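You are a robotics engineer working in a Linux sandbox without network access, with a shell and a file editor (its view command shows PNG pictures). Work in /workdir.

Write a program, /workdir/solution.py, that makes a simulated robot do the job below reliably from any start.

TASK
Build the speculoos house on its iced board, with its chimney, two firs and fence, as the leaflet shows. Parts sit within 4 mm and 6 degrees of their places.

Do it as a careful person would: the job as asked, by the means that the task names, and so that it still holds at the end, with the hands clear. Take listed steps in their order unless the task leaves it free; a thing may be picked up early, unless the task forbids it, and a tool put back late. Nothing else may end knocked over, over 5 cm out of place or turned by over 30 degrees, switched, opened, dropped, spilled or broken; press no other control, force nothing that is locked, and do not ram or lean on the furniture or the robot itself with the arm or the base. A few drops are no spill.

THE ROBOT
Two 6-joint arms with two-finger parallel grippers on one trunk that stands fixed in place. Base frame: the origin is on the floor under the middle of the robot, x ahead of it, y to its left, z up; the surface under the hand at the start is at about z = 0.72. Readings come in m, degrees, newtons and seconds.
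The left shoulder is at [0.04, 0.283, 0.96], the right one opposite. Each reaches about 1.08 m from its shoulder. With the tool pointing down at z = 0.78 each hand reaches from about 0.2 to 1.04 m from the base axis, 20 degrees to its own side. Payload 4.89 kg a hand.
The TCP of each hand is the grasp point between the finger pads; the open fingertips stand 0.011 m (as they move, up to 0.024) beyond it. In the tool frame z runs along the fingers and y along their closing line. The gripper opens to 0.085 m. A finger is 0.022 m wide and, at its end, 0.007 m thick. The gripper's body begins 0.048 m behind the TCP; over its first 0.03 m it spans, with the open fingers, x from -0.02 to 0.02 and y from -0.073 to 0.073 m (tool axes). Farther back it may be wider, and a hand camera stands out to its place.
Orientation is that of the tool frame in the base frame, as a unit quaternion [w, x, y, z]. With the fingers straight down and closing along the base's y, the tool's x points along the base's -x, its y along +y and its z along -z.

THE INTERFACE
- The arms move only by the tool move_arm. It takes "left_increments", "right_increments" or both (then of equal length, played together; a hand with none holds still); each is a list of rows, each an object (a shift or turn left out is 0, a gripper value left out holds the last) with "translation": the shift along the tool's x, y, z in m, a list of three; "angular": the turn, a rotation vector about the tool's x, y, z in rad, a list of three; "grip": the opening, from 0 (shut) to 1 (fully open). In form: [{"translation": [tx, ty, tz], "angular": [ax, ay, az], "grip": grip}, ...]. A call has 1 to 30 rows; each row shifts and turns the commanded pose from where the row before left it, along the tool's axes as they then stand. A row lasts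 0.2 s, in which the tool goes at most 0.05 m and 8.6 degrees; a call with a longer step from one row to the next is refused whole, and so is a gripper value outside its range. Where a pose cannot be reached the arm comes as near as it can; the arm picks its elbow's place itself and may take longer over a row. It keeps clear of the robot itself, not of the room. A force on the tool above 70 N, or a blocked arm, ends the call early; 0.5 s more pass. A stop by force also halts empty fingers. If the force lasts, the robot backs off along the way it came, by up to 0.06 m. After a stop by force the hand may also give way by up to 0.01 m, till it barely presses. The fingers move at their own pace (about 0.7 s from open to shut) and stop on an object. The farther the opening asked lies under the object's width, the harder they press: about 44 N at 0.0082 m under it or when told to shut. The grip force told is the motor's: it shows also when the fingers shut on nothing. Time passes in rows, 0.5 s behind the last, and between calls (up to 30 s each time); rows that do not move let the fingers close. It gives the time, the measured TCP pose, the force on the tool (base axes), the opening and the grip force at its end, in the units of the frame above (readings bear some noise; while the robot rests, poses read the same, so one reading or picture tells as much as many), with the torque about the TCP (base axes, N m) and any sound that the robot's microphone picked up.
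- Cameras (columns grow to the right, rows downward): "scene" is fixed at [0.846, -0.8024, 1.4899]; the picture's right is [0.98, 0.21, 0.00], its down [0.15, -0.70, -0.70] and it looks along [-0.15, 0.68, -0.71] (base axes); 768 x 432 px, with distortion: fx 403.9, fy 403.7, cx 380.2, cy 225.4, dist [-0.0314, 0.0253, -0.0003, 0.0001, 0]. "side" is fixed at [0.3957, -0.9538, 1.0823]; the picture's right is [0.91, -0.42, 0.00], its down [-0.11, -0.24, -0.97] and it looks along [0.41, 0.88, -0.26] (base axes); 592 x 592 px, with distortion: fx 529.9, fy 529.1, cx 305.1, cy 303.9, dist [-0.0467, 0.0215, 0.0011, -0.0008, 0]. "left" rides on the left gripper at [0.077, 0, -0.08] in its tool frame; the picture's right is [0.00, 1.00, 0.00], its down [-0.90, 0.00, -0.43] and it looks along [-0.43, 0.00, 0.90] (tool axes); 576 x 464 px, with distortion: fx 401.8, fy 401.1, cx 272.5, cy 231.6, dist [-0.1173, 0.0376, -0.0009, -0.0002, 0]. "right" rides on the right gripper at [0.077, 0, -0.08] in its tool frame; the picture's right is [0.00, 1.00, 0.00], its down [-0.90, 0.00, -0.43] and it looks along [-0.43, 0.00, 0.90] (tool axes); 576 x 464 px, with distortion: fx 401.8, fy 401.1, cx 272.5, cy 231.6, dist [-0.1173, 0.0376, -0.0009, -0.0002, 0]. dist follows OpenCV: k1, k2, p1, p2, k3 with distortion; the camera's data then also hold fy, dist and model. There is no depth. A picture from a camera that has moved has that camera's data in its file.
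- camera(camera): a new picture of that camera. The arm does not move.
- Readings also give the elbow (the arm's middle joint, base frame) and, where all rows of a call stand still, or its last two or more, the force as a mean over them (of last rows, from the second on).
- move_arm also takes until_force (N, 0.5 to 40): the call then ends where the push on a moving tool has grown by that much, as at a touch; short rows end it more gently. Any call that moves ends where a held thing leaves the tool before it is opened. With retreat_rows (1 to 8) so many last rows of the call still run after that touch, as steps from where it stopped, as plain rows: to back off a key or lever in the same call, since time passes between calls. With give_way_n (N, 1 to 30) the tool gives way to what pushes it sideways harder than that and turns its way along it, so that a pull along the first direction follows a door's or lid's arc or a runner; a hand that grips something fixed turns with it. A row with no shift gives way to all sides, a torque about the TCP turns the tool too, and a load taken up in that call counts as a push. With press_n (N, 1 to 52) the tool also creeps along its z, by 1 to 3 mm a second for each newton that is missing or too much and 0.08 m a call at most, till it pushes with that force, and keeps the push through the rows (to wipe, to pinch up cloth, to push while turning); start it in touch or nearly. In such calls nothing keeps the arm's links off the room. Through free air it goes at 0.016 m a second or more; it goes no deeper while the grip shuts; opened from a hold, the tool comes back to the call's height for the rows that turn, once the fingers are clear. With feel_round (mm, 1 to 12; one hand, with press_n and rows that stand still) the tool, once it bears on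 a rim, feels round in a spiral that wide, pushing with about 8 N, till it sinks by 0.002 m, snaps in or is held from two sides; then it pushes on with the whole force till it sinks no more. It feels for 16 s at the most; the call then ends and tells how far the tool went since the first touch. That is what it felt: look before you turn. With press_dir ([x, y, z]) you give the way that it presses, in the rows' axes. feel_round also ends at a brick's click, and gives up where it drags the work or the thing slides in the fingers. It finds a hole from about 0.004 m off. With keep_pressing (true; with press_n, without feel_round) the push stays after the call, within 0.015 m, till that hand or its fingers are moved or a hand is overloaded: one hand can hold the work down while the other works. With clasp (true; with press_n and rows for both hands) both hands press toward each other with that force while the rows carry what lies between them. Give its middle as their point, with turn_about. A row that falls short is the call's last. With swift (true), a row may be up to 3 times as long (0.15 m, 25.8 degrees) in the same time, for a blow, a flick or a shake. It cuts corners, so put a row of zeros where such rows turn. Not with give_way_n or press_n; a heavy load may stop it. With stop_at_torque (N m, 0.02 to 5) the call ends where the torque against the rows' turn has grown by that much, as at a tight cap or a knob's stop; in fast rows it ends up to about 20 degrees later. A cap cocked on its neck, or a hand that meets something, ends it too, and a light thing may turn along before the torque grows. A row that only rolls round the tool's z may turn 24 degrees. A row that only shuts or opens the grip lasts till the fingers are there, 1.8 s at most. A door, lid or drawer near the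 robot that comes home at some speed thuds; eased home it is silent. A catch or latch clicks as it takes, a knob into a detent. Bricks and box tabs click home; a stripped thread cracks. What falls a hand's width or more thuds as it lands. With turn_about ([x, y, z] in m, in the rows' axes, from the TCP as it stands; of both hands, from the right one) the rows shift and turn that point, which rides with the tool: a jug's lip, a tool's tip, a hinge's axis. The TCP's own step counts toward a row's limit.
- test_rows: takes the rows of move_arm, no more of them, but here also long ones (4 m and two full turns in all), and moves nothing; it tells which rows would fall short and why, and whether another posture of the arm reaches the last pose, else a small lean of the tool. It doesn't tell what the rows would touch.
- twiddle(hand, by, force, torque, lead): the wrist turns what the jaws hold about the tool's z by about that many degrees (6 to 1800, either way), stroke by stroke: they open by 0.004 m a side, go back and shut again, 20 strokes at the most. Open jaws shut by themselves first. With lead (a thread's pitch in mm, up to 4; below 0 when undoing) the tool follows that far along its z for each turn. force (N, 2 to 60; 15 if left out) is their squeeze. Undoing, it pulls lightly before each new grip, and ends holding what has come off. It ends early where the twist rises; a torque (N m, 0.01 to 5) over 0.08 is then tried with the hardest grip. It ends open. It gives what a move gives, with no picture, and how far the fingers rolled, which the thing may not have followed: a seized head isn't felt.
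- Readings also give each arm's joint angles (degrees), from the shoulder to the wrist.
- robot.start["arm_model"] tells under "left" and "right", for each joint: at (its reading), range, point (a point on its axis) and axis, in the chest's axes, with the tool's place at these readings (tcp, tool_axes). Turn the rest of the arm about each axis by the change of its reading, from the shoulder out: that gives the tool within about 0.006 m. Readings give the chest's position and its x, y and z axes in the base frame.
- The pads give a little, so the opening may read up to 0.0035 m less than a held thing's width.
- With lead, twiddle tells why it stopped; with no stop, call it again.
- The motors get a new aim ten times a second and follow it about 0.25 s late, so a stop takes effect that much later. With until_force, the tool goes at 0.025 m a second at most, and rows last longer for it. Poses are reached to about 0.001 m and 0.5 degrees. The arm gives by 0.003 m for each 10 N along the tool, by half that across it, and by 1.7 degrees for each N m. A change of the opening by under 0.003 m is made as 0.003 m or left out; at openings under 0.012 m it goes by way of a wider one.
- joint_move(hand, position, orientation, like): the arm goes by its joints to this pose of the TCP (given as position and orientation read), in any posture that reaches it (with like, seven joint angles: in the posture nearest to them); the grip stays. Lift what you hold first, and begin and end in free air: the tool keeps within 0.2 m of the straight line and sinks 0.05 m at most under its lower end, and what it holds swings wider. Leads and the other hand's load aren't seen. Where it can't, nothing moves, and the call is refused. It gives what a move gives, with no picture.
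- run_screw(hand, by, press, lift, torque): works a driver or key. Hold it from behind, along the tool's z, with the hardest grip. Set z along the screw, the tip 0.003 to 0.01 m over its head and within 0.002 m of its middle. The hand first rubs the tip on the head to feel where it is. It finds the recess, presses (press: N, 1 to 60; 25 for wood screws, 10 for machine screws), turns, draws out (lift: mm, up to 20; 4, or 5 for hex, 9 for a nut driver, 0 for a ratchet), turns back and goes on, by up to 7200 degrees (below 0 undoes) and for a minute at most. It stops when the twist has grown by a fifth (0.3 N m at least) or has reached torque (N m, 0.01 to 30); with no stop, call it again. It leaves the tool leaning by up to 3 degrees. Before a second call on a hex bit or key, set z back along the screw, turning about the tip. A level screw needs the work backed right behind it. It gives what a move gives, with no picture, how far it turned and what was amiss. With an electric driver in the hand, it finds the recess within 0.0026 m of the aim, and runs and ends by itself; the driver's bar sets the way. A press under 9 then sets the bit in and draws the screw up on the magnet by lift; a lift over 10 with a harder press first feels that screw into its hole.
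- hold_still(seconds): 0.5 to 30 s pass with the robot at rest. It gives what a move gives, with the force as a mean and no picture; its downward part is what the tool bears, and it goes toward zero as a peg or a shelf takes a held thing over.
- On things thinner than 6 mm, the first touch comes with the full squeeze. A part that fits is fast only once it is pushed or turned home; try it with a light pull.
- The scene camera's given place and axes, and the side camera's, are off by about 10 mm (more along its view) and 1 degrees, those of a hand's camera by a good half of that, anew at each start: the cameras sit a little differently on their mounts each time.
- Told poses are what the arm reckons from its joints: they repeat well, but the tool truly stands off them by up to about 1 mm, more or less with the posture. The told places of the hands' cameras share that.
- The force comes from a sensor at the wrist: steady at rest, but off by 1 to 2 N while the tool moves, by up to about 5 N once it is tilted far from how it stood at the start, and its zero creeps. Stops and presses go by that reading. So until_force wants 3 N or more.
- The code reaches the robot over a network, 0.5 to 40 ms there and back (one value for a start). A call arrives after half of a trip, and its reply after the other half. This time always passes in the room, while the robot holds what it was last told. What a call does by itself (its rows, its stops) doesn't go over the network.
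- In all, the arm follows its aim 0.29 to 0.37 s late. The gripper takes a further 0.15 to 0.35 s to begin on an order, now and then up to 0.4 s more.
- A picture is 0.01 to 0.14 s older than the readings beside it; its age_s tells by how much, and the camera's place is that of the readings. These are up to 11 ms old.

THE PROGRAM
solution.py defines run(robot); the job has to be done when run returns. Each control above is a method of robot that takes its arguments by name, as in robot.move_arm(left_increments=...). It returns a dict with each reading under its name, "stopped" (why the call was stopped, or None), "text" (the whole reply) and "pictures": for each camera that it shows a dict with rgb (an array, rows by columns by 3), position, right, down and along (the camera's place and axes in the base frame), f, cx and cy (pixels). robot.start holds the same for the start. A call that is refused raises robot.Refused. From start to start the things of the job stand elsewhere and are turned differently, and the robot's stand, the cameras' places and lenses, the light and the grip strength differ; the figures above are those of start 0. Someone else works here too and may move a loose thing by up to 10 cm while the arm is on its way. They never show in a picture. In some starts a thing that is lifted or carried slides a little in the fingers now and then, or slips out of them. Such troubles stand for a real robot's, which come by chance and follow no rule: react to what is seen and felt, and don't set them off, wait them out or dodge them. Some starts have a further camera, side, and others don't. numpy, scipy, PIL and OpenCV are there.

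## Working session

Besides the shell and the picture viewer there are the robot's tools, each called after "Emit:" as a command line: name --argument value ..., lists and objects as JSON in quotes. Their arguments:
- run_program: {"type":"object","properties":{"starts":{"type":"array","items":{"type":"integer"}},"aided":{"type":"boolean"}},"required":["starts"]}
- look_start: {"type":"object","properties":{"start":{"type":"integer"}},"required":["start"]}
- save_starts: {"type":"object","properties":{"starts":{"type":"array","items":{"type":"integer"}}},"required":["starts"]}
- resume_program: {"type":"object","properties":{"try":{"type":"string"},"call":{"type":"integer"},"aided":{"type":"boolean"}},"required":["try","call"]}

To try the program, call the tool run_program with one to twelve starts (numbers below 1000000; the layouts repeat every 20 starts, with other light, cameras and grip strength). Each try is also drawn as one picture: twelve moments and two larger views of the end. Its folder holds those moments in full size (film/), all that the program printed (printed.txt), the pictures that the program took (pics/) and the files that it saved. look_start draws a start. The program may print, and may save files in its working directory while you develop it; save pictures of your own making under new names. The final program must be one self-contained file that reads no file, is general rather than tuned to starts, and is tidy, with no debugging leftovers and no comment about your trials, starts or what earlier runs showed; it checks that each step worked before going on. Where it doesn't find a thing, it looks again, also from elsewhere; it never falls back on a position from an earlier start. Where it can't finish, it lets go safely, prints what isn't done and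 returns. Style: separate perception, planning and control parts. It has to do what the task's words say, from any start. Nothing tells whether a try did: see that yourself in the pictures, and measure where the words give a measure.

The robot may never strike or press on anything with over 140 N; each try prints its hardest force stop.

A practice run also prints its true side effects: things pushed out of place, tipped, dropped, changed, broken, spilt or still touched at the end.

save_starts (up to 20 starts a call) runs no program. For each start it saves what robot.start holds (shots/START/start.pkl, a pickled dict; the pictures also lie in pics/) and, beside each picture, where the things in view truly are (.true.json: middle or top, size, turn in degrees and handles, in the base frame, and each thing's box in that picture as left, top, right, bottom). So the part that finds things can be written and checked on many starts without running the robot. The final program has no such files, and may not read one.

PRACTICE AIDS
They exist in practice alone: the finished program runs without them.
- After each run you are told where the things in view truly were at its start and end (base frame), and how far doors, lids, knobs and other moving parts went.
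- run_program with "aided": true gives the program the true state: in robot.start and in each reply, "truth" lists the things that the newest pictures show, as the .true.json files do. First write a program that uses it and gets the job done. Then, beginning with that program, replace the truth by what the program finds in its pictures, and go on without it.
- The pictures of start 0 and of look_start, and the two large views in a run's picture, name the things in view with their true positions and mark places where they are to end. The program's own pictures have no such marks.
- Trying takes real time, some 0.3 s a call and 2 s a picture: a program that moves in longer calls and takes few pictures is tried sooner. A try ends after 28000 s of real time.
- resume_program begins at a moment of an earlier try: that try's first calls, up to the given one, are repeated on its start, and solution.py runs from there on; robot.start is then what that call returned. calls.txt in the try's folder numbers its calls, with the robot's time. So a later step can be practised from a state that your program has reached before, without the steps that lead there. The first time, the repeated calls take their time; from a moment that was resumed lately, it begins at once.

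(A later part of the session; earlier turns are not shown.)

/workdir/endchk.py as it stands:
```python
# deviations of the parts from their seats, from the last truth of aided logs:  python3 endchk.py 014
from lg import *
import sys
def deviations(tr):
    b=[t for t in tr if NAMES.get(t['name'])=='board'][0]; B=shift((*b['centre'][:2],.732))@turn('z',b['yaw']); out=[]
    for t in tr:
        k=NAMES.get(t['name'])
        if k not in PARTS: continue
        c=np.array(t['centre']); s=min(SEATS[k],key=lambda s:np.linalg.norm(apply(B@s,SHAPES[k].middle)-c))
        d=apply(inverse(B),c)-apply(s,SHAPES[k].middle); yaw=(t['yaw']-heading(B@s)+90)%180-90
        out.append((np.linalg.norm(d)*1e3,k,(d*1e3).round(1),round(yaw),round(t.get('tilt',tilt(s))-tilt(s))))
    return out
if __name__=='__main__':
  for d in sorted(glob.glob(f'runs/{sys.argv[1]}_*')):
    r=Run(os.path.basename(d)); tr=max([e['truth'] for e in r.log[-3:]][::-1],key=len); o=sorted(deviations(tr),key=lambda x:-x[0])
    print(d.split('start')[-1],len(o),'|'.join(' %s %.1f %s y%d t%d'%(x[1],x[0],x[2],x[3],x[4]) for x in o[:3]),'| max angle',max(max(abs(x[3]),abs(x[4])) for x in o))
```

Emit:
run_program --starts '[142,145,146,147,148,149,150,151,152,153,156,157]' --aided true

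```text
start 142: the program ran to its end; ended at 1149 s after 752 calls; force stops 0; side effects: none; picture: runs/016_start142/film.png
truly, at the start (base frame, m): iced cake board middle [0.707, -0.005, 0.731], turned -88.0 degrees; door gable middle [0.723, 0.313, 0.791], turned -89.0 degrees; window gable middle [0.773, 0.314, 0.791], turned -89.0 degrees; biscuit side wall middle [0.673, 0.312, 0.767], turned -89.0 degrees; biscuit fence middle [0.567, 0.356, 0.749], turned -89.0 degrees; biscuit roof half middle [0.581, -0.346, 0.741], turned 110.0 degrees; forked fir half middle [0.672, -0.24, 0.766], turned -90.0 degrees; pointed fir half middle [0.772, -0.24, 0.773], turned -90.0 degrees; biscuit side wall middle [0.623, 0.311, 0.767], turned -89.0 degrees; biscuit fence middle [0.569, 0.264, 0.749], turned -89.0 degrees; biscuit roof half middle [0.8, -0.365, 0.741], turned 60.0 degrees; forked fir half middle [0.622, -0.24, 0.766], turned -90.0 degrees; pointed fir half middle [0.722, -0.24, 0.773], turned -90.0 degrees; biscuit chimney middle [0.587, -0.246, 0.751], turned 177.0 degrees; biscuit wall rack middle [0.668, 0.312, 0.731], turned -89.0 degrees; biscuit roof rack middle [0.672, -0.295, 0.731], turned -90.0 degrees
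truly, at the end (base frame, m): iced cake board middle [0.707, -0.005, 0.731], turned -88.0 degrees; door gable middle [0.695, -0.006, 0.794], turned 92.0 degrees; window gable middle [0.775, -0.003, 0.794], turned 92.0 degrees; biscuit side wall middle [0.733, 0.038, 0.77], turned -178.0 degrees; biscuit fence middle [0.627, 0.054, 0.752], turned 92.0 degrees; biscuit roof half middle [0.731, 0.037, 0.835], turned 92.0 degrees; forked fir half middle [0.741, -0.122, 0.769], turned -88.0 degrees; pointed fir half middle [0.742, -0.123, 0.776], turned -178.0 degrees; biscuit side wall middle [0.736, -0.047, 0.77], turned -178.0 degrees; biscuit fence middle [0.631, -0.07, 0.752], turned -88.0 degrees; biscuit roof half middle [0.736, -0.047, 0.835], turned -88.0 degrees; forked fir half middle [0.703, 0.113, 0.769], turned -89.0 degrees; pointed fir half middle [0.704, 0.112, 0.776], turned -178.0 degrees; biscuit chimney middle [0.735, -0.005, 0.873], turned -88.0 degrees; yellow t-shirt middle [0.661, 0.555, 0.755], its own corners (two of the hem, then the upper outer ends) [[0.574, 0.534, 0.729], [0.655, 0.519, 0.722], [0.739, 0.484, 0.721], [0.62, 0.639, 0.727]], the middle of its top edge [0.746, 0.59, 0.731], 21% lying open; red napkin middle [0.648, -0.522, 0.736], its own corners [[0.632, -0.458, 0.722], [0.589, -0.554, 0.74], [0.631, -0.661, 0.716], [0.744, -0.5, 0.721]], 32% lying open

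cpu 47 s, robot 1149 s, 97 pictures

start 145: the program ran to its end; ended at 1107 s after 742 calls; force stops 0; side effects: none; picture: runs/016_start145/film.png
truly, at the start (base frame, m): iced cake board middle [0.577, -0.194, 0.731], turned 0.0 degrees; door gable middle [0.724, 0.167, 0.791], turned -90.0 degrees; window gable middle [0.774, 0.167, 0.791], turned -90.0 degrees; biscuit side wall middle [0.674, 0.167, 0.767], turned -90.0 degrees; biscuit fence middle [0.569, 0.212, 0.749], turned -90.0 degrees; biscuit roof half middle [0.546, -0.481, 0.741], turned -110.0 degrees; forked fir half middle [0.667, -0.379, 0.766], turned -91.0 degrees; pointed fir half middle [0.767, -0.381, 0.773], turned -91.0 degrees; biscuit side wall middle [0.624, 0.166, 0.767], turned -90.0 degrees; biscuit fence middle [0.569, 0.12, 0.749], turned -90.0 degrees; biscuit roof half middle [0.767, -0.491, 0.741], turned 5.0 degrees; forked fir half middle [0.617, -0.378, 0.766], turned -91.0 degrees; pointed fir half middle [0.717, -0.38, 0.773], turned -91.0 degrees; biscuit chimney middle [0.532, -0.361, 0.746], turned -14.0 degrees; biscuit wall rack middle [0.669, 0.167, 0.731], turned -90.0 degrees; biscuit roof rack middle [0.666, -0.434, 0.731], turned -91.0 degrees
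truly, at the end (base frame, m): iced cake board middle [0.577, -0.194, 0.731], turned 0.0 degrees; door gable middle [0.577, -0.206, 0.794], turned 1.0 degrees; window gable middle [0.577, -0.126, 0.794], turned 0.0 degrees; biscuit side wall middle [0.619, -0.166, 0.77], turned -90.0 degrees; biscuit fence middle [0.515, -0.273, 0.752], turned 0.0 degrees; biscuit roof half middle [0.535, -0.166, 0.835], turned -180.0 degrees; forked fir half middle [0.695, -0.163, 0.769], turned 0.0 degrees; pointed fir half middle [0.695, -0.163, 0.776], turned 91.0 degrees; biscuit side wall middle [0.534, -0.167, 0.77], turned -90.0 degrees; biscuit fence middle [0.639, -0.271, 0.752], turned -180.0 degrees; biscuit roof half middle [0.619, -0.165, 0.835], turned 0.0 degrees; forked fir half middle [0.459, -0.195, 0.769], turned 0.0 degrees; pointed fir half middle [0.459, -0.195, 0.776], turned 90.0 degrees; biscuit chimney middle [0.577, -0.166, 0.873], turned 0.0 degrees; yellow t-shirt middle [0.661, 0.405, 0.755], its own corners (two of the hem, then the upper outer ends) [[0.574, 0.384, 0.729], [0.654, 0.37, 0.722], [0.739, 0.334, 0.721], [0.62, 0.489, 0.727]], the middle of its top edge [0.745, 0.44, 0.731], 21% lying open

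cpu 47 s, robot 1108 s, 105 pictures

start 146: the program ran to its end; ended at 1103 s after 735 calls; force stops 0; side effects: none; picture: runs/016_start146/film.png
truly, at the start (base frame, m): iced cake board middle [0.721, -0.03, 0.731], turned -85.0 degrees; door gable middle [0.771, 0.265, 0.791], turned -86.0 degrees; window gable middle [0.82, 0.269, 0.791], turned -86.0 degrees; biscuit side wall middle [0.721, 0.261, 0.767], turned -86.0 degrees; biscuit fence middle [0.613, 0.299, 0.749], turned -86.0 degrees; biscuit roof half middle [0.599, -0.428, 0.741], turned 162.0 degrees; forked fir half middle [0.717, -0.306, 0.766], turned -91.0 degrees; pointed fir half middle [0.817, -0.308, 0.773], turned -91.0 degrees; biscuit side wall middle [0.671, 0.257, 0.767], turned -86.0 degrees; biscuit fence middle [0.62, 0.207, 0.749], turned -86.0 degrees; biscuit roof half middle [0.762, -0.422, 0.741], turned 12.0 degrees; forked fir half middle [0.667, -0.305, 0.766], turned -91.0 degrees; pointed fir half middle [0.767, -0.307, 0.773], turned -91.0 degrees; biscuit chimney middle [0.579, -0.29, 0.746], turned -38.0 degrees; biscuit roof rack middle [0.716, -0.361, 0.731], turned -91.0 degrees; biscuit wall rack middle [0.716, 0.261, 0.731], turned -86.0 degrees
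truly, at the end (base frame, m): iced cake board middle [0.721, -0.03, 0.731], turned -85.0 degrees; door gable middle [0.709, -0.032, 0.794], turned -85.0 degrees; window gable middle [0.789, -0.025, 0.794], turned -85.0 degrees; biscuit side wall middle [0.753, -0.071, 0.77], turned 5.0 degrees; biscuit fence middle [0.648, -0.098, 0.752], turned -86.0 degrees; biscuit roof half middle [0.753, -0.07, 0.835], turned -85.0 degrees; forked fir half middle [0.76, -0.145, 0.769], turned -85.0 degrees; pointed fir half middle [0.759, -0.146, 0.776], turned 5.0 degrees; biscuit side wall middle [0.746, 0.015, 0.77], turned 5.0 degrees; biscuit fence middle [0.638, 0.026, 0.752], turned -85.0 degrees; biscuit roof half middle [0.745, 0.014, 0.835], turned 95.0 degrees; forked fir half middle [0.711, 0.087, 0.769], turned 95.0 degrees; pointed fir half middle [0.711, 0.087, 0.776], turned -175.0 degrees; biscuit chimney middle [0.748, -0.028, 0.873], turned 95.0 degrees

cpu 49 s, robot 1103 s, 105 pictures

start 147: the program ran to its end; ended at 1363 s after 891 calls; force stops 0; side effects: house roof broken; picture: runs/016_start147/film.png
truly, at the start (base frame, m): iced cake board middle [0.753, 0.065, 0.731], turned -83.0 degrees; door gable middle [0.877, 0.35, 0.791], turned -90.0 degrees; window gable middle [0.927, 0.35, 0.791], turned -90.0 degrees; biscuit side wall middle [0.827, 0.35, 0.767], turned -90.0 degrees; biscuit fence middle [0.722, 0.396, 0.749], turned -90.0 degrees; biscuit roof half middle [0.755, -0.302, 0.741], turned -93.0 degrees; forked fir half middle [0.825, -0.201, 0.766], turned -93.0 degrees; pointed fir half middle [0.925, -0.205, 0.773], turned -93.0 degrees; biscuit side wall middle [0.777, 0.35, 0.767], turned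 -90.0 degrees; biscuit fence middle [0.722, 0.304, 0.749], turned -90.0 degrees; biscuit roof half middle [0.885, -0.309, 0.741], turned -93.0 degrees; forked fir half middle [0.775, -0.198, 0.766], turned -93.0 degrees; pointed fir half middle [0.875, -0.203, 0.773], turned -93.0 degrees; biscuit chimney middle [0.739, -0.192, 0.751], turned 26.0 degrees; biscuit roof rack middle [0.823, -0.255, 0.731], turned -93.0 degrees; biscuit wall rack middle [0.822, 0.35, 0.731], turned -90.0 degrees
truly, at the end (base frame, m): iced cake board middle [0.753, 0.065, 0.731], turned -83.0 degrees; door gable middle [0.741, 0.063, 0.794], turned 97.0 degrees; window gable middle [0.821, 0.073, 0.794], turned 97.0 degrees; biscuit side wall middle [0.787, 0.025, 0.77], turned -173.0 degrees; biscuit fence middle [0.669, 0.118, 0.752], turned 96.0 degrees; biscuit roof half middle [0.777, 0.112, 0.833], turned 97.0 degrees; forked fir half middle [0.797, -0.049, 0.769], turned -83.0 degrees; pointed fir half middle [0.797, -0.048, 0.776], turned -173.0 degrees; biscuit side wall middle [0.776, 0.11, 0.77], turned -173.0 degrees; biscuit fence middle [0.683, -0.005, 0.752], turned 97.0 degrees; biscuit roof half middle [0.786, 0.026, 0.835], turned -83.0 degrees; forked fir half middle [0.74, 0.182, 0.769], turned -83.0 degrees; pointed fir half middle [0.74, 0.182, 0.776], turned -173.0 degrees; biscuit chimney middle [0.781, 0.068, 0.873], turned 97.0 degrees

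cpu 112 s, robot 1363 s, 136 pictures

start 148: the program ran to its end; ended at 1156 s after 786 calls; force stops 0; side effects: none; picture: runs/016_start148/film.png
truly, at the start (base frame, m): iced cake board middle [0.681, -0.099, 0.731], turned -90.0 degrees; door gable middle [0.724, 0.188, 0.791], turned -91.0 degrees; window gable middle [0.774, 0.187, 0.791], turned -91.0 degrees; biscuit side wall middle [0.674, 0.19, 0.767], turned -91.0 degrees; biscuit fence middle [0.57, 0.238, 0.749], turned -91.0 degrees; biscuit roof half middle [0.602, -0.47, 0.741], turned -82.0 degrees; forked fir half middle [0.671, -0.339, 0.766], turned -88.0 degrees; pointed fir half middle [0.771, -0.336, 0.773], turned -88.0 degrees; biscuit side wall middle [0.624, 0.191, 0.767], turned -91.0 degrees; biscuit fence middle [0.568, 0.146, 0.749], turned -91.0 degrees; biscuit roof half middle [0.79, -0.453, 0.741], turned -15.0 degrees; forked fir half middle [0.621, -0.341, 0.766], turned -88.0 degrees; pointed fir half middle [0.721, -0.338, 0.773], turned -88.0 degrees; biscuit chimney middle [0.573, -0.312, 0.751], turned 145.0 degrees; biscuit wall rack middle [0.669, 0.19, 0.731], turned -91.0 degrees; biscuit roof rack middle [0.673, -0.394, 0.731], turned -88.0 degrees
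truly, at the end (base frame, m): iced cake board middle [0.681, -0.099, 0.731], turned -90.0 degrees; door gable middle [0.668, -0.099, 0.794], turned -90.0 degrees; window gable middle [0.749, -0.098, 0.794], turned -90.0 degrees; biscuit side wall middle [0.709, -0.056, 0.77], turned 1.0 degrees; biscuit fence middle [0.602, -0.038, 0.752], turned -90.0 degrees; biscuit roof half middle [0.708, -0.057, 0.835], turned 90.0 degrees; forked fir half middle [0.679, 0.019, 0.769], turned 91.0 degrees; pointed fir half middle [0.712, -0.216, 0.776], turned 1.0 degrees; biscuit side wall middle [0.709, -0.141, 0.77], turned 0.0 degrees; biscuit fence middle [0.603, -0.162, 0.752], turned 91.0 degrees; biscuit roof half middle [0.709, -0.141, 0.835], turned -90.0 degrees; forked fir half middle [0.711, -0.217, 0.769], turned 91.0 degrees; pointed fir half middle [0.679, 0.019, 0.776], turned 1.0 degrees; biscuit chimney middle [0.709, -0.099, 0.873], turned -90.0 degrees; yellow t-shirt middle [0.661, 0.455, 0.755], its own corners (two of the hem, then the upper outer ends) [[0.574, 0.434, 0.729], [0.655, 0.419, 0.722], [0.739, 0.384, 0.721], [0.62, 0.539, 0.727]], the middle of its top edge [0.746, 0.49, 0.731], 21% lying open

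cpu 57 s, robot 1156 s, 107 pictures

start 149: the program ran to its end; ended at 1101 s after 740 calls; force stops 0; side effects: none; picture: runs/016_start149/film.png
truly, at the start (base frame, m): iced cake board middle [0.789, -0.002, 0.731], turned -88.0 degrees; door gable middle [0.825, 0.287, 0.791], turned -94.0 degrees; window gable middle [0.875, 0.284, 0.791], turned -94.0 degrees; biscuit side wall middle [0.776, 0.29, 0.767], turned -94.0 degrees; biscuit fence middle [0.674, 0.343, 0.749], turned -94.0 degrees; biscuit roof half middle [0.627, -0.367, 0.74], turned 118.0 degrees; forked fir half middle [0.772, -0.24, 0.766], turned -90.0 degrees; pointed fir half middle [0.872, -0.24, 0.773], turned -90.0 degrees; biscuit side wall middle [0.726, 0.294, 0.767], turned -94.0 degrees; biscuit fence middle [0.668, 0.252, 0.749], turned -94.0 degrees; biscuit roof half middle [0.837, -0.345, 0.741], turned -90.0 degrees; forked fir half middle [0.722, -0.24, 0.766], turned -90.0 degrees; pointed fir half middle [0.822, -0.24, 0.773], turned -90.0 degrees; biscuit chimney middle [0.669, -0.24, 0.751], turned -90.0 degrees; biscuit roof rack middle [0.772, -0.295, 0.731], turned -90.0 degrees; biscuit wall rack middle [0.771, 0.291, 0.731], turned -94.0 degrees
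truly, at the end (base frame, m): iced cake board middle [0.789, -0.002, 0.731], turned -88.0 degrees; door gable middle [0.778, -0.002, 0.794], turned 91.0 degrees; window gable middle [0.858, 0.0, 0.794], turned 91.0 degrees; biscuit side wall middle [0.817, 0.042, 0.77], turned -178.0 degrees; biscuit fence middle [0.71, 0.057, 0.752], turned 92.0 degrees; biscuit roof half middle [0.817, 0.041, 0.835], turned 92.0 degrees; forked fir half middle [0.823, -0.12, 0.769], turned -88.0 degrees; pointed fir half middle [0.823, -0.119, 0.776], turned -177.0 degrees; biscuit side wall middle [0.819, -0.044, 0.77], turned -178.0 degrees; biscuit fence middle [0.714, -0.066, 0.752], turned 92.0 degrees; biscuit roof half middle [0.819, -0.043, 0.835], turned -88.0 degrees; forked fir half middle [0.786, 0.116, 0.769], turned -88.0 degrees; pointed fir half middle [0.786, 0.115, 0.776], turned -178.0 degrees; biscuit chimney middle [0.818, -0.001, 0.873], turned -88.0 degrees

cpu 46 s, robot 1100 s, 98 pictures

start 150: the program ran to its end; ended at 1233 s after 841 calls; force stops 0; side effects: none; picture: runs/016_start150/film.png
truly, at the start (base frame, m): iced cake board middle [0.631, 0.056, 0.731], turned 89.0 degrees; door gable middle [0.721, 0.362, 0.791], turned -91.0 degrees; window gable middle [0.771, 0.361, 0.791], turned -91.0 degrees; biscuit side wall middle [0.671, 0.364, 0.767], turned -91.0 degrees; biscuit fence middle [0.567, 0.412, 0.749], turned -91.0 degrees; biscuit roof half middle [0.524, -0.324, 0.74], turned -79.0 degrees; forked fir half middle [0.672, -0.19, 0.766], turned -90.0 degrees; pointed fir half middle [0.772, -0.19, 0.773], turned -90.0 degrees; biscuit side wall middle [0.621, 0.365, 0.767], turned -91.0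 degrees; biscuit fence middle [0.565, 0.32, 0.749], turned -91.0 degrees; biscuit roof half middle [0.769, -0.305, 0.741], turned -164.0 degrees; forked fir half middle [0.622, -0.19, 0.766], turned -90.0 degrees; pointed fir half middle [0.722, -0.19, 0.773], turned -90.0 degrees; biscuit chimney middle [0.583, -0.175, 0.751], turned -22.0 degrees; biscuit roof rack middle [0.672, -0.245, 0.731], turned -90.0 degrees; biscuit wall rack middle [0.666, 0.364, 0.731], turned -91.0 degrees
truly, at the end (base frame, m): iced cake board middle [0.631, 0.056, 0.731], turned 88.0 degrees; door gable middle [0.643, 0.056, 0.794], turned 89.0 degrees; window gable middle [0.563, 0.058, 0.794], turned 89.0 degrees; biscuit side wall middle [0.605, 0.1, 0.77], turned 179.0 degrees; biscuit fence middle [0.707, -0.009, 0.752], turned 88.0 degrees; biscuit roof half middle [0.604, 0.099, 0.835], turned 89.0 degrees; forked fir half middle [0.604, 0.175, 0.769], turned -92.0 degrees; pointed fir half middle [0.628, -0.061, 0.776], turned 178.0 degrees; biscuit side wall middle [0.602, 0.014, 0.77], turned 179.0 degrees; biscuit fence middle [0.711, 0.116, 0.752], turned -91.0 degrees; biscuit roof half middle [0.602, 0.015, 0.835], turned -91.0 degrees; forked fir half middle [0.628, -0.062, 0.769], turned -92.0 degrees; pointed fir half middle [0.603, 0.175, 0.776], turned 179.0 degrees; biscuit chimney middle [0.603, 0.057, 0.873], turned 89.0 degrees; red napkin middle [0.648, -0.472, 0.736], its own corners [[0.632, -0.408, 0.722], [0.589, -0.504, 0.74], [0.631, -0.611, 0.716], [0.744, -0.45, 0.721]], 32% lying open

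cpu 66 s, robot 1233 s, 121 pictures

start 151: the program ran to its end; ended at 1050 s after 698 calls; force stops 0; side effects: none; picture: runs/016_start151/film.png
truly, at the start (base frame, m): iced cake board middle [0.782, -0.09, 0.731], turned -99.0 degrees; door gable middle [0.823, 0.222, 0.791], turned -85.0 degrees; window gable middle [0.873, 0.227, 0.791], turned -85.0 degrees; biscuit side wall middle [0.773, 0.217, 0.767], turned -85.0 degrees; biscuit fence middle [0.664, 0.253, 0.749], turned -85.0 degrees; biscuit roof half middle [0.603, -0.451, 0.739], turned 120.0 degrees; forked fir half middle [0.772, -0.34, 0.766], turned -90.0 degrees; pointed fir half middle [0.872, -0.34, 0.773], turned -90.0 degrees; biscuit side wall middle [0.723, 0.213, 0.767], turned -85.0 degrees; biscuit fence middle [0.673, 0.162, 0.749], turned -85.0 degrees; biscuit roof half middle [0.753, -0.484, 0.741], turned 96.0 degrees; forked fir half middle [0.722, -0.34, 0.766], turned -90.0 degrees; pointed fir half middle [0.822, -0.34, 0.773], turned -90.0 degrees; biscuit chimney middle [0.657, -0.306, 0.751], turned -113.0 degrees; biscuit wall rack middle [0.768, 0.217, 0.731], turned -85.0 degrees; biscuit roof rack middle [0.772, -0.395, 0.731], turned -90.0 degrees
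truly, at the end (base frame, m): iced cake board middle [0.783, -0.09, 0.731], turned -99.0 degrees; door gable middle [0.771, -0.088, 0.794], turned -99.0 degrees; window gable middle [0.85, -0.1, 0.794], turned -99.0 degrees; biscuit side wall middle [0.818, -0.052, 0.77], turned -9.0 degrees; biscuit fence middle [0.696, -0.14, 0.752], turned -99.0 degrees; biscuit roof half middle [0.817, -0.053, 0.835], turned 81.0 degrees; forked fir half middle [0.8, 0.027, 0.769], turned 81.0 degrees; pointed fir half middle [0.794, -0.211, 0.776], turned -9.0 degrees; biscuit side wall middle [0.804, -0.136, 0.77], turned 171.0 degrees; biscuit fence middle [0.716, -0.016, 0.752], turned -99.0 degrees; biscuit roof half middle [0.804, -0.136, 0.835], turned -99.0 degrees; forked fir half middle [0.795, -0.211, 0.769], turned 81.0 degrees; pointed fir half middle [0.8, 0.026, 0.776], turned -9.0 degrees; biscuit chimney middle [0.81, -0.094, 0.873], turned -99.0 degrees

cpu 45 s, robot 1050 s, 98 pictures

start 152: the program ran to its end; ended at 1202 s after 787 calls; force stops 0; side effects: none; picture: runs/016_start152/film.png
truly, at the start (base frame, m): iced cake board middle [0.757, -0.048, 0.731], turned -92.0 degrees; door gable middle [0.779, 0.279, 0.791], turned -86.0 degrees; window gable middle [0.829, 0.283, 0.791], turned -86.0 degrees; biscuit side wall middle [0.73, 0.275, 0.767], turned -86.0 degrees; biscuit fence middle [0.621, 0.313, 0.749], turned -86.0 degrees; biscuit roof half middle [0.668, -0.42, 0.741], turned 110.0 degrees; forked fir half middle [0.719, -0.29, 0.766], turned -90.0 degrees; pointed fir half middle [0.819, -0.289, 0.773], turned -90.0 degrees; biscuit side wall middle [0.68, 0.271, 0.767], turned -86.0 degrees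; biscuit fence middle [0.629, 0.221, 0.749], turned -86.0 degrees; biscuit roof half middle [0.859, -0.413, 0.741], turned 96.0 degrees; forked fir half middle [0.669, -0.29, 0.766], turned -90.0 degrees; pointed fir half middle [0.769, -0.289, 0.773], turned -90.0 degrees; biscuit chimney middle [0.626, -0.254, 0.751], turned 20.0 degrees; biscuit roof rack middle [0.72, -0.345, 0.731], turned -90.0 degrees; biscuit wall rack middle [0.725, 0.274, 0.731], turned -86.0 degrees
truly, at the end (base frame, m): iced cake board middle [0.757, -0.048, 0.731], turned -92.0 degrees; door gable middle [0.745, -0.048, 0.794], turned -92.0 degrees; window gable middle [0.825, -0.051, 0.794], turned 88.0 degrees; biscuit side wall middle [0.787, -0.007, 0.77], turned -2.0 degrees; biscuit fence middle [0.678, -0.109, 0.752], turned -92.0 degrees; biscuit roof half middle [0.787, -0.007, 0.835], turned 88.0 degrees; forked fir half middle [0.783, -0.167, 0.769], turned 88.0 degrees; pointed fir half middle [0.759, 0.07, 0.776], turned -2.0 degrees; biscuit side wall middle [0.784, -0.092, 0.771], turned -2.0 degrees; biscuit fence middle [0.681, 0.016, 0.752], turned -91.0 degrees; biscuit roof half middle [0.783, -0.091, 0.835], turned -92.0 degrees; forked fir half middle [0.76, 0.069, 0.769], turned 88.0 degrees; pointed fir half middle [0.783, -0.167, 0.776], turned -2.0 degrees; biscuit chimney middle [0.786, -0.049, 0.873], turned 88.0 degrees

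cpu 51 s, robot 1202 s, 112 pictures

start 153: the program ran to its end; ended at 1097 s after 737 calls; force stops 0; side effects: none; picture: runs/016_start153/film.png
truly, at the start (base frame, m): iced cake board middle [0.678, 0.013, 0.731], turned -94.0 degrees; door gable middle [0.726, 0.304, 0.791], turned -94.0 degrees; window gable middle [0.775, 0.301, 0.791], turned -94.0 degrees; biscuit side wall middle [0.676, 0.307, 0.767], turned -94.0 degrees; biscuit fence middle [0.574, 0.36, 0.749], turned -94.0 degrees; biscuit roof half middle [0.514, -0.364, 0.739], turned -29.0 degrees; forked fir half middle [0.669, -0.239, 0.766], turned -86.0 degrees; pointed fir half middle [0.769, -0.232, 0.773], turned -86.0 degrees; biscuit side wall middle [0.626, 0.311, 0.767], turned -94.0 degrees; biscuit fence middle [0.568, 0.268, 0.749], turned -94.0 degrees; biscuit roof half middle [0.742, -0.339, 0.741], turned -86.0 degrees; forked fir half middle [0.619, -0.243, 0.766], turned -86.0 degrees; pointed fir half middle [0.719, -0.235, 0.773], turned -86.0 degrees; biscuit chimney middle [0.553, -0.208, 0.751], turned 70.0 degrees; biscuit wall rack middle [0.671, 0.308, 0.731], turned -94.0 degrees; yellow t-shirt middle [0.661, 0.555, 0.755], its own corners (two of the hem, then the upper outer ends) [[0.574, 0.534, 0.729], [0.655, 0.519, 0.722], [0.739, 0.484, 0.721], [0.62, 0.639, 0.727]], the middle of its top edge [0.746, 0.59, 0.731], 21% lying open
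truly, at the end (base frame, m): iced cake board middle [0.678, 0.013, 0.731], turned -94.0 degrees; door gable middle [0.665, 0.013, 0.794], turned 86.0 degrees; window gable middle [0.746, 0.008, 0.794], turned 86.0 degrees; biscuit side wall middle [0.708, 0.054, 0.77], turned 176.0 degrees; biscuit fence middle [0.604, 0.081, 0.752], turned 86.0 degrees; biscuit roof half middle [0.71, 0.053, 0.835], turned 86.0 degrees; forked fir half middle [0.686, 0.131, 0.769], turned 86.0 degrees; pointed fir half middle [0.7, -0.107, 0.776], turned -4.0 degrees; biscuit side wall middle [0.702, -0.032, 0.77], turned 176.0 degrees; biscuit fence middle [0.596, -0.043, 0.752], turned 86.0 degrees; biscuit roof half middle [0.703, -0.031, 0.835], turned -94.0 degrees; forked fir half middle [0.7, -0.106, 0.769], turned -94.0 degrees; pointed fir half middle [0.685, 0.131, 0.776], turned -4.0 degrees; biscuit chimney middle [0.706, 0.011, 0.873], turned 86.0 degrees; yellow t-shirt middle [0.661, 0.555, 0.755], its own corners (two of the hem, then the upper outer ends) [[0.574, 0.534, 0.729], [0.655, 0.519, 0.722], [0.739, 0.484, 0.721], [0.62, 0.639, 0.727]], the middle of its top edge [0.746, 0.59, 0.731], 21% lying open; red napkin middle [0.648, -0.522, 0.736], its own corners [[0.632, -0.458, 0.722], [0.589, -0.554, 0.74], [0.631, -0.661, 0.716], [0.744, -0.5, 0.721]], 32% lying open

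cpu 50 s, robot 1097 s, 104 pictures

start 156: the program ran to its end; ended at 991 s after 683 calls; force stops 0; side effects: none; picture: runs/016_start156/film.png
truly, at the start (base frame, m): iced cake board middle [0.751, 0.04, 0.731], turned 177.0 degrees; door gable middle [0.875, 0.351, 0.791], turned -82.0 degrees; window gable middle [0.924, 0.358, 0.791], turned -82.0 degrees; biscuit side wall middle [0.825, 0.345, 0.767], turned -82.0 degrees; biscuit fence middle [0.715, 0.376, 0.749], turned -82.0 degrees; biscuit roof half middle [0.653, -0.288, 0.739], turned -103.0 degrees; forked fir half middle [0.819, -0.175, 0.766], turned -92.0 degrees; pointed fir half middle [0.919, -0.178, 0.773], turned -92.0 degrees; biscuit side wall middle [0.776, 0.338, 0.767], turned -82.0 degrees; biscuit fence middle [0.727, 0.285, 0.749], turned -82.0 degrees; biscuit roof half middle [0.907, -0.304, 0.741], turned -14.0 degrees; forked fir half middle [0.769, -0.174, 0.766], turned -92.0 degrees; pointed fir half middle [0.869, -0.177, 0.773], turned -92.0 degrees; biscuit chimney middle [0.716, -0.172, 0.751], turned -92.0 degrees; biscuit roof rack middle [0.817, -0.23, 0.731], turned -92.0 degrees; biscuit wall rack middle [0.82, 0.344, 0.731], turned -82.0 degrees
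truly, at the end (base frame, m): iced cake board middle [0.751, 0.04, 0.731], turned 177.0 degrees; door gable middle [0.751, 0.053, 0.794], turned -3.0 degrees; window gable middle [0.746, -0.027, 0.794], turned -3.0 degrees; biscuit side wall middle [0.792, 0.01, 0.77], turned -93.0 degrees; biscuit fence middle [0.817, 0.114, 0.752], turned 177.0 degrees; biscuit roof half middle [0.706, 0.015, 0.835], turned 177.0 degrees; forked fir half middle [0.631, 0.018, 0.769], turned 176.0 degrees; pointed fir half middle [0.631, 0.017, 0.776], turned -94.0 degrees; biscuit side wall middle [0.706, 0.015, 0.77], turned -93.0 degrees; biscuit fence middle [0.693, 0.122, 0.752], turned -4.0 degrees; biscuit roof half middle [0.79, 0.012, 0.835], turned -3.0 degrees; forked fir half middle [0.868, 0.034, 0.769], turned 177.0 degrees; pointed fir half middle [0.868, 0.035, 0.776], turned -94.0 degrees; biscuit chimney middle [0.748, 0.012, 0.873], turned -3.0 degrees

cpu 45 s, robot 991 s, 97 pictures

start 157: the program ran to its end; ended at 1160 s after 780 calls; force stops 0; side effects: none; picture: runs/016_start157/film.png
truly, at the start (base frame, m): iced cake board middle [0.846, -0.08, 0.731], turned -87.0 degrees; door gable middle [0.877, 0.2, 0.791], turned -90.0 degrees; window gable middle [0.927, 0.2, 0.791], turned -90.0 degrees; biscuit side wall middle [0.827, 0.2, 0.767], turned -90.0 degrees; biscuit fence middle [0.722, 0.246, 0.749], turned -90.0 degrees; biscuit roof half middle [0.7, -0.456, 0.741], turned 105.0 degrees; forked fir half middle [0.822, -0.34, 0.766], turned -90.0 degrees; pointed fir half middle [0.922, -0.34, 0.773], turned -90.0 degrees; biscuit side wall middle [0.777, 0.2, 0.767], turned -90.0 degrees; biscuit fence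 middle [0.722, 0.154, 0.749], turned -90.0 degrees; biscuit roof half middle [0.961, -0.496, 0.741], turned 178.0 degrees; forked fir half middle [0.772, -0.34, 0.766], turned -90.0 degrees; pointed fir half middle [0.872, -0.34, 0.773], turned -90.0 degrees; biscuit chimney middle [0.729, -0.325, 0.751], turned 41.0 degrees; biscuit wall rack middle [0.822, 0.2, 0.731], turned -90.0 degrees
truly, at the end (base frame, m): iced cake board middle [0.846, -0.08, 0.731], turned -87.0 degrees; door gable middle [0.834, -0.08, 0.794], turned -88.0 degrees; window gable middle [0.914, -0.076, 0.794], turned -88.0 degrees; biscuit side wall middle [0.873, -0.034, 0.77], turned 2.0 degrees; biscuit fence middle [0.765, -0.022, 0.752], turned -87.0 degrees; biscuit roof half middle [0.871, -0.036, 0.835], turned 92.0 degrees; forked fir half middle [0.882, -0.197, 0.769], turned 93.0 degrees; pointed fir half middle [0.842, 0.039, 0.776], turned 3.0 degrees; biscuit side wall middle [0.875, -0.121, 0.77], turned -177.0 degrees; biscuit fence middle [0.771, -0.146, 0.752], turned -87.0 degrees; biscuit roof half middle [0.875, -0.12, 0.835], turned -88.0 degrees; forked fir half middle [0.841, 0.038, 0.769], turned 93.0 degrees; pointed fir half middle [0.883, -0.197, 0.776], turned 3.0 degrees; biscuit chimney middle [0.874, -0.078, 0.873], turned 92.0 degrees

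cpu 47 s, robot 1160 s, 98 pictures
```

```bash
cd /workdir && mkdir -p keep/src_016 && cp src/*.py keep/src_016/ && python3 endchk.py 016; grep -E "SETBACK|NOTE|!!" runs/016_*/trace.txt | cut -c1-220
```

```text
142 13  roof 2.6 [ 0.6 -2.5  0.3] y0 t0| pointed fir 1.5 [1.  1.1 0. ] y0 t0| pointed fir 1.4 [1.1 0.9 0. ] y0 t0 | max angle 1
145 13  side wall 1.1 [ 0.  -1.  -0.5] y0 t0| side wall 1.1 [-1.  -0.  -0.5] y0 t0| roof 1.1 [0.3 1.  0.3] y0 t0 | max angle 1
146 13  pointed fir 2.4 [ 0.9 -2.3  0. ] y0 t0| chimney 1.2 [ 0.4 -0.9  0.7] y0 t0| forked fir 1.2 [-0.  -1.2  0. ] y0 t0 | max angle 1
147 13  roof 3.0 [-2.   1.5 -1.7] y0 t0| forked fir 1.4 [0.3 1.4 0. ] y0 t0| pointed fir 1.4 [0.3 1.4 0. ] y0 t0 | max angle 1
148 13  forked fir 2.0 [ 0. -2.  0.] y1 t0| pointed fir 2.0 [ 0. -2.  0.] y1 t0| fence 1.4 [ 1. -1.  0.] y0 t0 | max angle 1
149 13  side wall 1.6 [ 0.   1.5 -0.5] y0 t0| roof 1.5 [-0.3  1.5  0.3] y0 t0| pointed fir 1.5 [1.  1.1 0. ] y0 t0 | max angle 1
150 13  pointed fir 2.1 [-0.   2.1  0. ] y1 t0| pointed fir 1.5 [ 1.  -1.1  0. ] y0 t0| forked fir 1.1 [-0.   1.1  0. ] y0 t0 | max angle 1
151 13  pointed fir 1.6 [ 0.8 -1.4  0. ] y0 t0| forked fir 1.5 [-0.2 -1.5  0. ] y0 t0| chimney 1.0 [-0.3 -0.7  0.7] y0 t0 | max angle 0
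152 13  pointed fir 2.1 [ 0.  -2.1  0. ] y0 t0| fence 2.1 [1.7 1.2 0. ] y0 t0| forked fir 1.5 [ 1.  -1.1  0. ] y0 t0 | max angle 1
153 13  door gable 1.4 [ 0.9 -1.   0.3] y0 t0| pointed fir 1.3 [-0.2 -1.2  0. ] y0 t0| roof 1.2 [-0.4  1.1  0.3] y0 t0 | max angle 0
156 13  roof 2.5 [ 1.3 -2.1  0.3] y0 t0| roof 2.0 [ 1.9 -0.7  0.3] y0 t0| forked fir 1.9 [ 0.7 -1.7  0. ] y-1 t0 | max angle 1
157 13  pointed fir 2.5 [-1.   2.2  0. ] y0 t0| side wall 2.1 [-1.5  1.4 -0.5] y-1 t0| side wall 1.4 [-0.5 -1.2 -0.5] y0 t0 | max angle 1
runs/016_start145/trace.txt: 249.9 SETBACK Setback the window gable does not sit right
runs/016_start146/trace.txt: 995.1 SETBACK Setback the fence does not sit right
runs/016_start147/trace.txt: 483.8 NOTE found # roof [46, 47, 48] [775.7 105.4 819.4] y96.3 t[-43.4  -0.4]  err [-0.  3. -5.] tilt 43/42 yaw -1
runs/016_start147/trace.txt: 483.8 SETBACK Setback the roof does not sit right
runs/016_start147/trace.txt: 559.1 SETBACK Setback the roof does not sit right
runs/016_start147/trace.txt: 590.1 NOTE found # roof [58, 59, 60] [787.2  34.8 824.7] y-82.3 t[-44.2   0.3]  err [0. 2. 1.] tilt 44/42 yaw 1
runs/016_start147/trace.txt: 590.1 SETBACK Setback the roof was not where it had been
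runs/016_start147/trace.txt: 632.5 NOTE found # roof [64, 65, 66] [788.4  26.6 823.8] y97.1 t[44.2  0. ]  err [ -1.  11. -18.] tilt 136/42 yaw 0
runs/016_start147/trace.txt: 632.5 SETBACK Setback the roof was not where it had been
runs/016_start147/trace.txt: 675.1 NOTE found # roof [67, 68, 69] [787.   34.8 825. ] y-82.1 t[-43.7   0.5]  err [0. 2. 1.] tilt 44/42 yaw 1
runs/016_start147/trace.txt: 695.2 NOTE found # roof [70, 71, 72] [ 885.4 -306.6  728.1] y-92.9 t[0. 0.]  err [ 0.  2. -0.] tilt 0/0 yaw 0
runs/016_start147/trace.txt: 695.2 SETBACK Setback no hand can bring the roof to its place
runs/016_start147/trace.txt: 725.8 NOTE found # roof [75, 76, 77] [787.1  34.7 824.7] y-82.0 t[-44.    0.5]  err [0. 2. 1.] tilt 44/42 yaw 1
runs/016_start147/trace.txt: 725.8 SETBACK Setback the roof was not where it had been
runs/016_start148/trace.txt: 550.3 NOTE found # roof [52, 53, 54] [707.7 -65.7 825.7] y91.1 t[-42.    0.1]  err [-0. -1. -0.] tilt 42/42 yaw 0
runs/016_start148/trace.txt: 971.3 SETBACK Setback the fence does not sit right
runs/016_start150/trace.txt: 506.2 SETBACK Setback the roof slipped out of the fingers
runs/016_start150/trace.txt: 522.7 NOTE found # roof [49, 50, 51] [ 762.7 -309.4  729.4] y-163.0 t[ 0. -0.]  err [-0.  1.  1.] tilt 0/0 yaw -0
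runs/016_start150/trace.txt: 947.3 SETBACK Setback the fence slipped out of the fingers
runs/016_start150/trace.txt: 967.0 NOTE found # fence [93, 94, 95] [565.1 405.1 729.3] y-91.4 t[ 0. -0.]  err [-1.  0.  0.] tilt 0/0 yaw 1
runs/016_start150/trace.txt:1124.8 SETBACK Setback the fence does not sit right
runs/016_start152/trace.txt: 250.7 SETBACK Setback the window gable does not sit right
runs/016_start152/trace.txt: 330.4 SETBACK Setback the window gable does not sit right
runs/016_start153/trace.txt: 995.9 SETBACK Setback the fence does not sit right
```

```bash
cd /workdir && awk '/TAKE roof/{f=1} /TAKE forked/{f=0} f' runs/016_start147/trace.txt | cut -c1-200
```

```text
 398.2 TAKE roof right [ 753.7 -302.3  729.3] y-92.6 t[ 0. -0.] spot [12.  0. 24.] lean 30 w24
 408.8    measure roof [40] [-0.7  1.3 -1.6] [-0.5 -1.3  0. ] 337/416 err [ 0.  1. -1.] tilt 1/0 yaw 0
 415.8    there True 0.92
 415.8    measure roof [40, 41] [ 0.8 -0.   1.5] [ 0.5  1.3 -0.2] 591/653 err [-0. -0.  1.] tilt 0/0 yaw 0
 425.9    tries grip True 23.0 mm 11.9 N
 427.0    TRUE in hand roof [-0.1 -0.7  0.2 -0. ]
 440.7    measure board [42] [ 2.7 -1.3  1.4] [ 0.  -0.  -0.3] 219/234 
 444.4    measure board [43] [ 0.1 -0.2  0. ] [-0.   0.  -0.2] 117/132 
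 444.4    held roof 43 [ 0.2  0.2 -0.1] [ 0.  -0.  -0.1] 37/103
 452.6    felt off [-0.6  0.6  1.8] stopped sq 11.6
 462.9    measure board [44, 45] [-0.3  0.5 -0.8] [-0.   0.   0.4] 197/197 
 462.9    measure roof [44, 45] [ 3.2  0.5 -0.5] [-0.2  0.   0.3] 246/496 err [-0. -1.  0.] tilt 42/42 yaw -0
 483.8 NOTE found # roof [46, 47, 48] [775.7 105.4 819.4] y96.3 t[-43.4  -0.4]  err [-0.  3. -5.] tilt 43/42 yaw -1
 483.8 SETBACK Setback the roof does not sit right
 498.7 TAKE roof left [775.7 105.4 819.4] y96.3 t[-43.4  -0.4] spot [12.  0. 24.] lean 30 w24
 512.8    measure board [49, 50] [-1.6  0.8 -0.4] [-0.  -0.   0.2] 376/376 
 512.8    measure roof [49, 50] [-2.8  0.4  3.3] [-1.2  3.6 -0.4] 457/677 err [-1.  4. -1.] tilt 47/42 yaw -1
 516.2    there True 0.58
 516.2    measure roof [49, 50, 51] [ 0.9 -0.5 -0.7] [ 0.4 -0.1 -0.1] 762/1124 err [-0.  4. -2.] tilt 47/42 yaw -2
 527.1    tries grip True 23.8 mm 14.1 N
 528.5    TRUE in hand roof [ 4.4  0.4 -0.6 -4.9]
 535.5    TRUE in hand roof [ 1.9 -0.6 -1.2 -4.9]
 537.5    measure board [52] [-0.7  0.3 -0.1] [ 0.   0.  -0.1] 116/118 
 541.0    measure board [53] [-0.  -0.   0.1] [-0.  0.  0.] 102/102 
 541.0    held roof 53 [-0.5  0.8 -0.4] [ 0.2 -0.  -0.3] 56/315
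 545.7    TRUE in hand roof [ 1.7  0.3 -1.9  0. ]
 547.7    felt off [0.3 0.  4.2] stopped sq 13.1
 559.1    measure board [54, 55] [-0.1  0.1 -0.3] [-0.  0. -0.] 338/341 
 559.1    measure roof [54, 55] [ 8.1  3.1 -0.6] [0.8 3.2 2.1] 589/844 err [ 2. -0. -5.] tilt 45/42 yaw 3
 559.1 SETBACK Setback the roof does not sit right
 559.1 TAKE roof left [788.8  32.5 819.6] y-80.2 t[-45.2   2. ] spot [12.  0. 24.] lean 30 w24
 573.1    measure board [56, 57] [ 0.8 -0.3  0.6] [-0.  0. -0.] 395/398 
 573.1    measure roof [56, 57] [-4.3 -1.3  1.9] [-0.9 -3.2 -2. ] 318/604 err [0. 2. 0.] tilt 42/42 yaw -0
 590.1 NOTE found # roof [58, 59, 60] [787.2  34.8 824.7] y-82.3 t[-44.2   0.3]  err [0. 2. 1.] tilt 44/42 yaw 1
 590.1 SETBACK Setback the roof was not where it had been
 590.1 TAKE roof left [787.2  34.8 824.7] y-82.3 t[-44.2   0.3] spot [12.  0. 24.] lean 20 w24
 610.9    measure board [61, 62] [0.6 0.2 0. ] [ 0.  -0.   0.1] 298/298 
 610.9    measure roof [61, 62] [ 0.7  0.7 -0.1] [-0.9  1.  -1.1] 365/462 err [ 1.  2. -0.] tilt 45/42 yaw -1
 614.6    there True 0.55
 614.6    measure roof [61, 62, 63] [ 0.8 -0.1  0.2] [ 0.9 -3.2  1.2] 434/790 err [ 1.  1. -0.] tilt 42/42 yaw 1
 632.5 NOTE found # roof [64, 65, 66] [788.4  26.6 823.8] y97.1 t[44.2  0. ]  err [ -1.  11. -18.] tilt 136/42 yaw 0
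 632.5 SETBACK Setback the roof was not where it had been
 675.1 NOTE found # roof [67, 68, 69] [787.   34.8 825. ] y-82.1 t[-43.7   0.5]  err [0. 2. 1.] tilt 44/42 yaw 1
 695.2 NOTE found # roof [70, 71, 72] [ 885.4 -306.6  728.1] y-92.9 t[0. 0.]  err [ 0.  2. -0.] tilt 0/0 yaw 0
 695.2 SETBACK Setback no hand can bring the roof to its place
 695.2 TAKE roof left [787.   34.8 825. ] y-82.1 t[-43.7   0.5] spot [12.  0. 24.] lean 30 w24
 713.7    measure board [73, 74] [-1.3  0.2 -0.9] [-0.   0.  -0.1] 318/318 
 713.7    measure roof [73, 74] [ 0.2  0.8 -0.8] [ 0.2 -1.7 -0.9] 345/630 err [1. 3. 1.] tilt 42/42 yaw -0
 725.8 NOTE found # roof [75, 76, 77] [787.1  34.7 824.7] y-82.0 t[-44.    0.5]  err [0. 2. 1.] tilt 44/42 yaw 1
 725.8 SETBACK Setback the roof was not where it had been
 725.8 TAKE roof left [787.1  34.7 824.7] y-82.0 t[-44.    0.5] spot [12.  0. 24.] lean 30 w24
 743.8    measure board [78, 79] [ 0.6 -0.4  1. ] [-0.  0.  0.] 392/392 
 743.8    measure roof [78, 79] [ 0.9 -0.2 -0. ] [ 0.  -2.  -0.7] 313/567 err [0. 2. 0.] tilt 42/42 yaw 0
 748.3    there True 0.53
 748.3    measure roof [78, 79, 80] [-1.3  0.3  0.8] [ 0.  4. -0.] 595/788 err [0. 2. 1.] tilt 46/42 yaw -0
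 757.3    tries grip True 23.0 mm 14.8 N
 758.3    TRUE in hand roof [ 2.1  0.3  1.5 -4. ]
 768.2    measure board [81] [-0.6  0.3 -0.6] [ 0. -0. -0.] 132/132 
 771.7    measure board [82] [-0.6  0.   0.2] [-0.   0.   0.1] 108/108 
 771.7    held roof 82 [ 0.  -0.7 -0. ] [ 0.   0.  -0.1] 35/193
 778.3    felt off [1.1 0.3 4.9] stopped sq 15.1
 788.8    measure board [83, 84] [ 0.2  0.2 -0.1] [-0. -0.  0.] 340/340 
 788.8    measure roof [83, 84] [ 1.4 -1.4 -1.1] [ 0.2  3.  -0.2] 327/497 err [ 1.  0. -0.] tilt 45/42 yaw -0
 788.8 PLACED
 797.2 TAKE roof right [ 885.4 -306.6  728.1] y-92.9 t[0. 0.] spot [12.  0. 22.] lean 0 w24
 809.8    measure roof [85] [ 2.5 -0.6  1.3] [-0.   0.  -0.2] 268/416 err [-0. -0.  1.] tilt 0/0 yaw -0
 813.3    there True 0.69
 813.3    measure roof [85, 86] [0.  0.1 0.1] [-0.  -0.  -0.1] 663/868 err [-0. -0.  1.] tilt 0/0 yaw -0
 821.6    tries grip True 23.8 mm 15.0 N
 822.6    TRUE in hand roof [-0.2 -0.1  0.7 -0.3]
 830.6    measure board [87] [ 3.9 -1.3  0.4] [ 0.   0.  -0.2] 129/132 
 834.1    measure board [88] [-0.5 -0.1  0.1] [ 0. -0.  0.] 117/118 
 834.1    held roof 88 [-0.3 -0.9  0. ] [-0.  0. -0.] 189/305
 840.9    felt off [-0.2 -0.6  3.1] stopped sq 14.5
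 852.1    measure board [89, 90] [ 0.4  0.4 -0. ] [-0.  0. -0.] 336/337 
 852.1    measure roof [89, 90] [1.1 0.6 0.3] [-0.2  0.   0.1] 526/647 err [ 0. -1. -0.] tilt 42/42 yaw -0
 852.1 PLACED
 852.1 TAKE chimney right [ 737.7 -193.2  730.9] y-154.1 t[-0.  0.] spot [ 0.  0. 32.] lean 0 w22
 859.3    measure chimney [91] [-0.3 -0.5 -1.6] [ 0.  -0.  -0.1] 240/249 err [-1. -1.  0.] tilt 0/0 yaw -0
 863.5    there True 0.84
 863.5    measure chimney [91, 92] [0.4 0.4 0.9] [-0. -0.  0.] 435/446 err [-1. -1.  1.] tilt 0/0 yaw -0
 876.3    tries grip True 21.1 mm 16.3 N
 877.4    TRUE in hand chimney [-1.8  0.4  1.6 -0.3]
 885.2    measure board [93] [-0.8 -0.2  0.1] [ 0.  -0.   0.1] 156/156 
 888.7    measure board [94] [ 0.2 -0.1 -0. ] [0. 0. 0.] 141/141 
 888.7    held chimney 94 [-0.2 -0.2  0. ] [-0. -0.  0.] 61/114
 894.3    felt off [0.2 0.1 5.4] stopped sq 15.8
 903.8    measure board [95, 96] [-0.3 -0.2  0.1] [-0. -0.  0.] 399/399 
 903.8    measure chimney [95, 96] [-2.2 -0.7  1.6] [ 0.1 -0.   0.2] 234/253 err [-0.  0.  1.] tilt 0/2 yaw -0
 903.8 PLACED
```

```bash
cd /workdir && python3 lg.py 016_start147 44 45 46 47 48 49 50 51 54 && cat vw.py dbg.py && ls runs/016_start147 && cat runs/016_start147/printed.txt | tail -5
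```

```text
# python3 vw.py run kind i j k ... : draws the believed thing of a kind nearest the picture's middle, cropped
from t16 import *
import sys
def crop(im,c,h):
    H,W=im.shape[:2]; x=int(np.clip(c[0],h,W-h)); y=int(np.clip(c[1],h,H-h)); return im[y-h:y+h,x-h:x+h]
r=Run(sys.argv[1]); kind=sys.argv[2]; ims=[]
ids=[int(a) for a in sys.argv[3:]]
sc=scene_at(r,ids[-1]); v0=r.view(ids[0])
t=min([t for t in sc.things if t.kind==kind],key=lambda t:np.linalg.norm(v0.project(t.centre[None])[0]-(288,232)))
for i in ids:
    v=r.view(i); im=draw(v,[t],sc.things,s=2,slack=1.2e-3); c=v.project(t.centre[None])[0]*2
    im=crop(im,c,260).copy(); cv2.putText(im,str(i),(5,20),0,.7,(255,0,255),2); ims.append(im)
tile(ims,min(3,len(ims)),'a')
from truthworld import *
from tools import loadcam,sheet
from xlib import q2R
from PIL import Image
PAL=np.array([(0,0,0),(120,160,220),(255,255,255),(200,80,0),(200,170,90),(255,150,200),(220,0,0),(255,255,0),(0,200,0)],np.uint8)
def mkview(pic,cam,opening=85,tool=None):
    axes=np.column_stack([pic[n] for n in('right','down','along')])
    if tool is None: tool=frame(axes,pic['position'])@inverse(CAMERA_MOUNT)
    return View(pic,cam,tool,opening)
def draw(view,things,others=None,s=2,slack=1e-3,gain=1.0):
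    im=cv2.resize(np.clip(view.rgb*gain,0,255).astype(np.uint8),None,fx=s,fy=s,interpolation=cv2.INTER_CUBIC)
    cs,_=cv2.findContours(cv2.resize(view.free,None,fx=s,fy=s,interpolation=0),cv2.RETR_LIST,cv2.CHAIN_APPROX_NONE); cv2.drawContours(im,cs,-1,(255,0,255),1)
    for t in things:
        oth=[o for o in (others if others is not None else things) if o is not t]
        e=contours(t.kind); P=apply(t.pose,e.points); ok=view.unhidden(P,[t]+oth,t)
        for u in view.project(P[ok]): cv2.circle(im,tuple(np.round((u+.5)*s-.5).astype(int)),0,(0,255,255),-1)
        m=match_edges(view,t,oth,slack)
        if m is None: continue
        r=np.sum((view.project(m.points)-m.pixels)*m.normals,1)
        for u,d in zip(m.pixels,r): cv2.circle(im,tuple(np.round((u+.5)*s-.5).astype(int)),1,(0,255,0) if abs(d)<.7 else (255,255,0) if abs(d)<1.5 else (255,0,0),-1)
    return im
def show(p): 
    return '%s yaw %.2f tilt %s'%(np.round(p[:3,3]*1e3,1),heading(p),np.degrees(p[2,:2]).round(2))
calls.txt
film
film.png
log.pkl
pics
printed.txt
solution.py
trace.txt

cpu 112 s, robot 1363 s, 136 pictures
```

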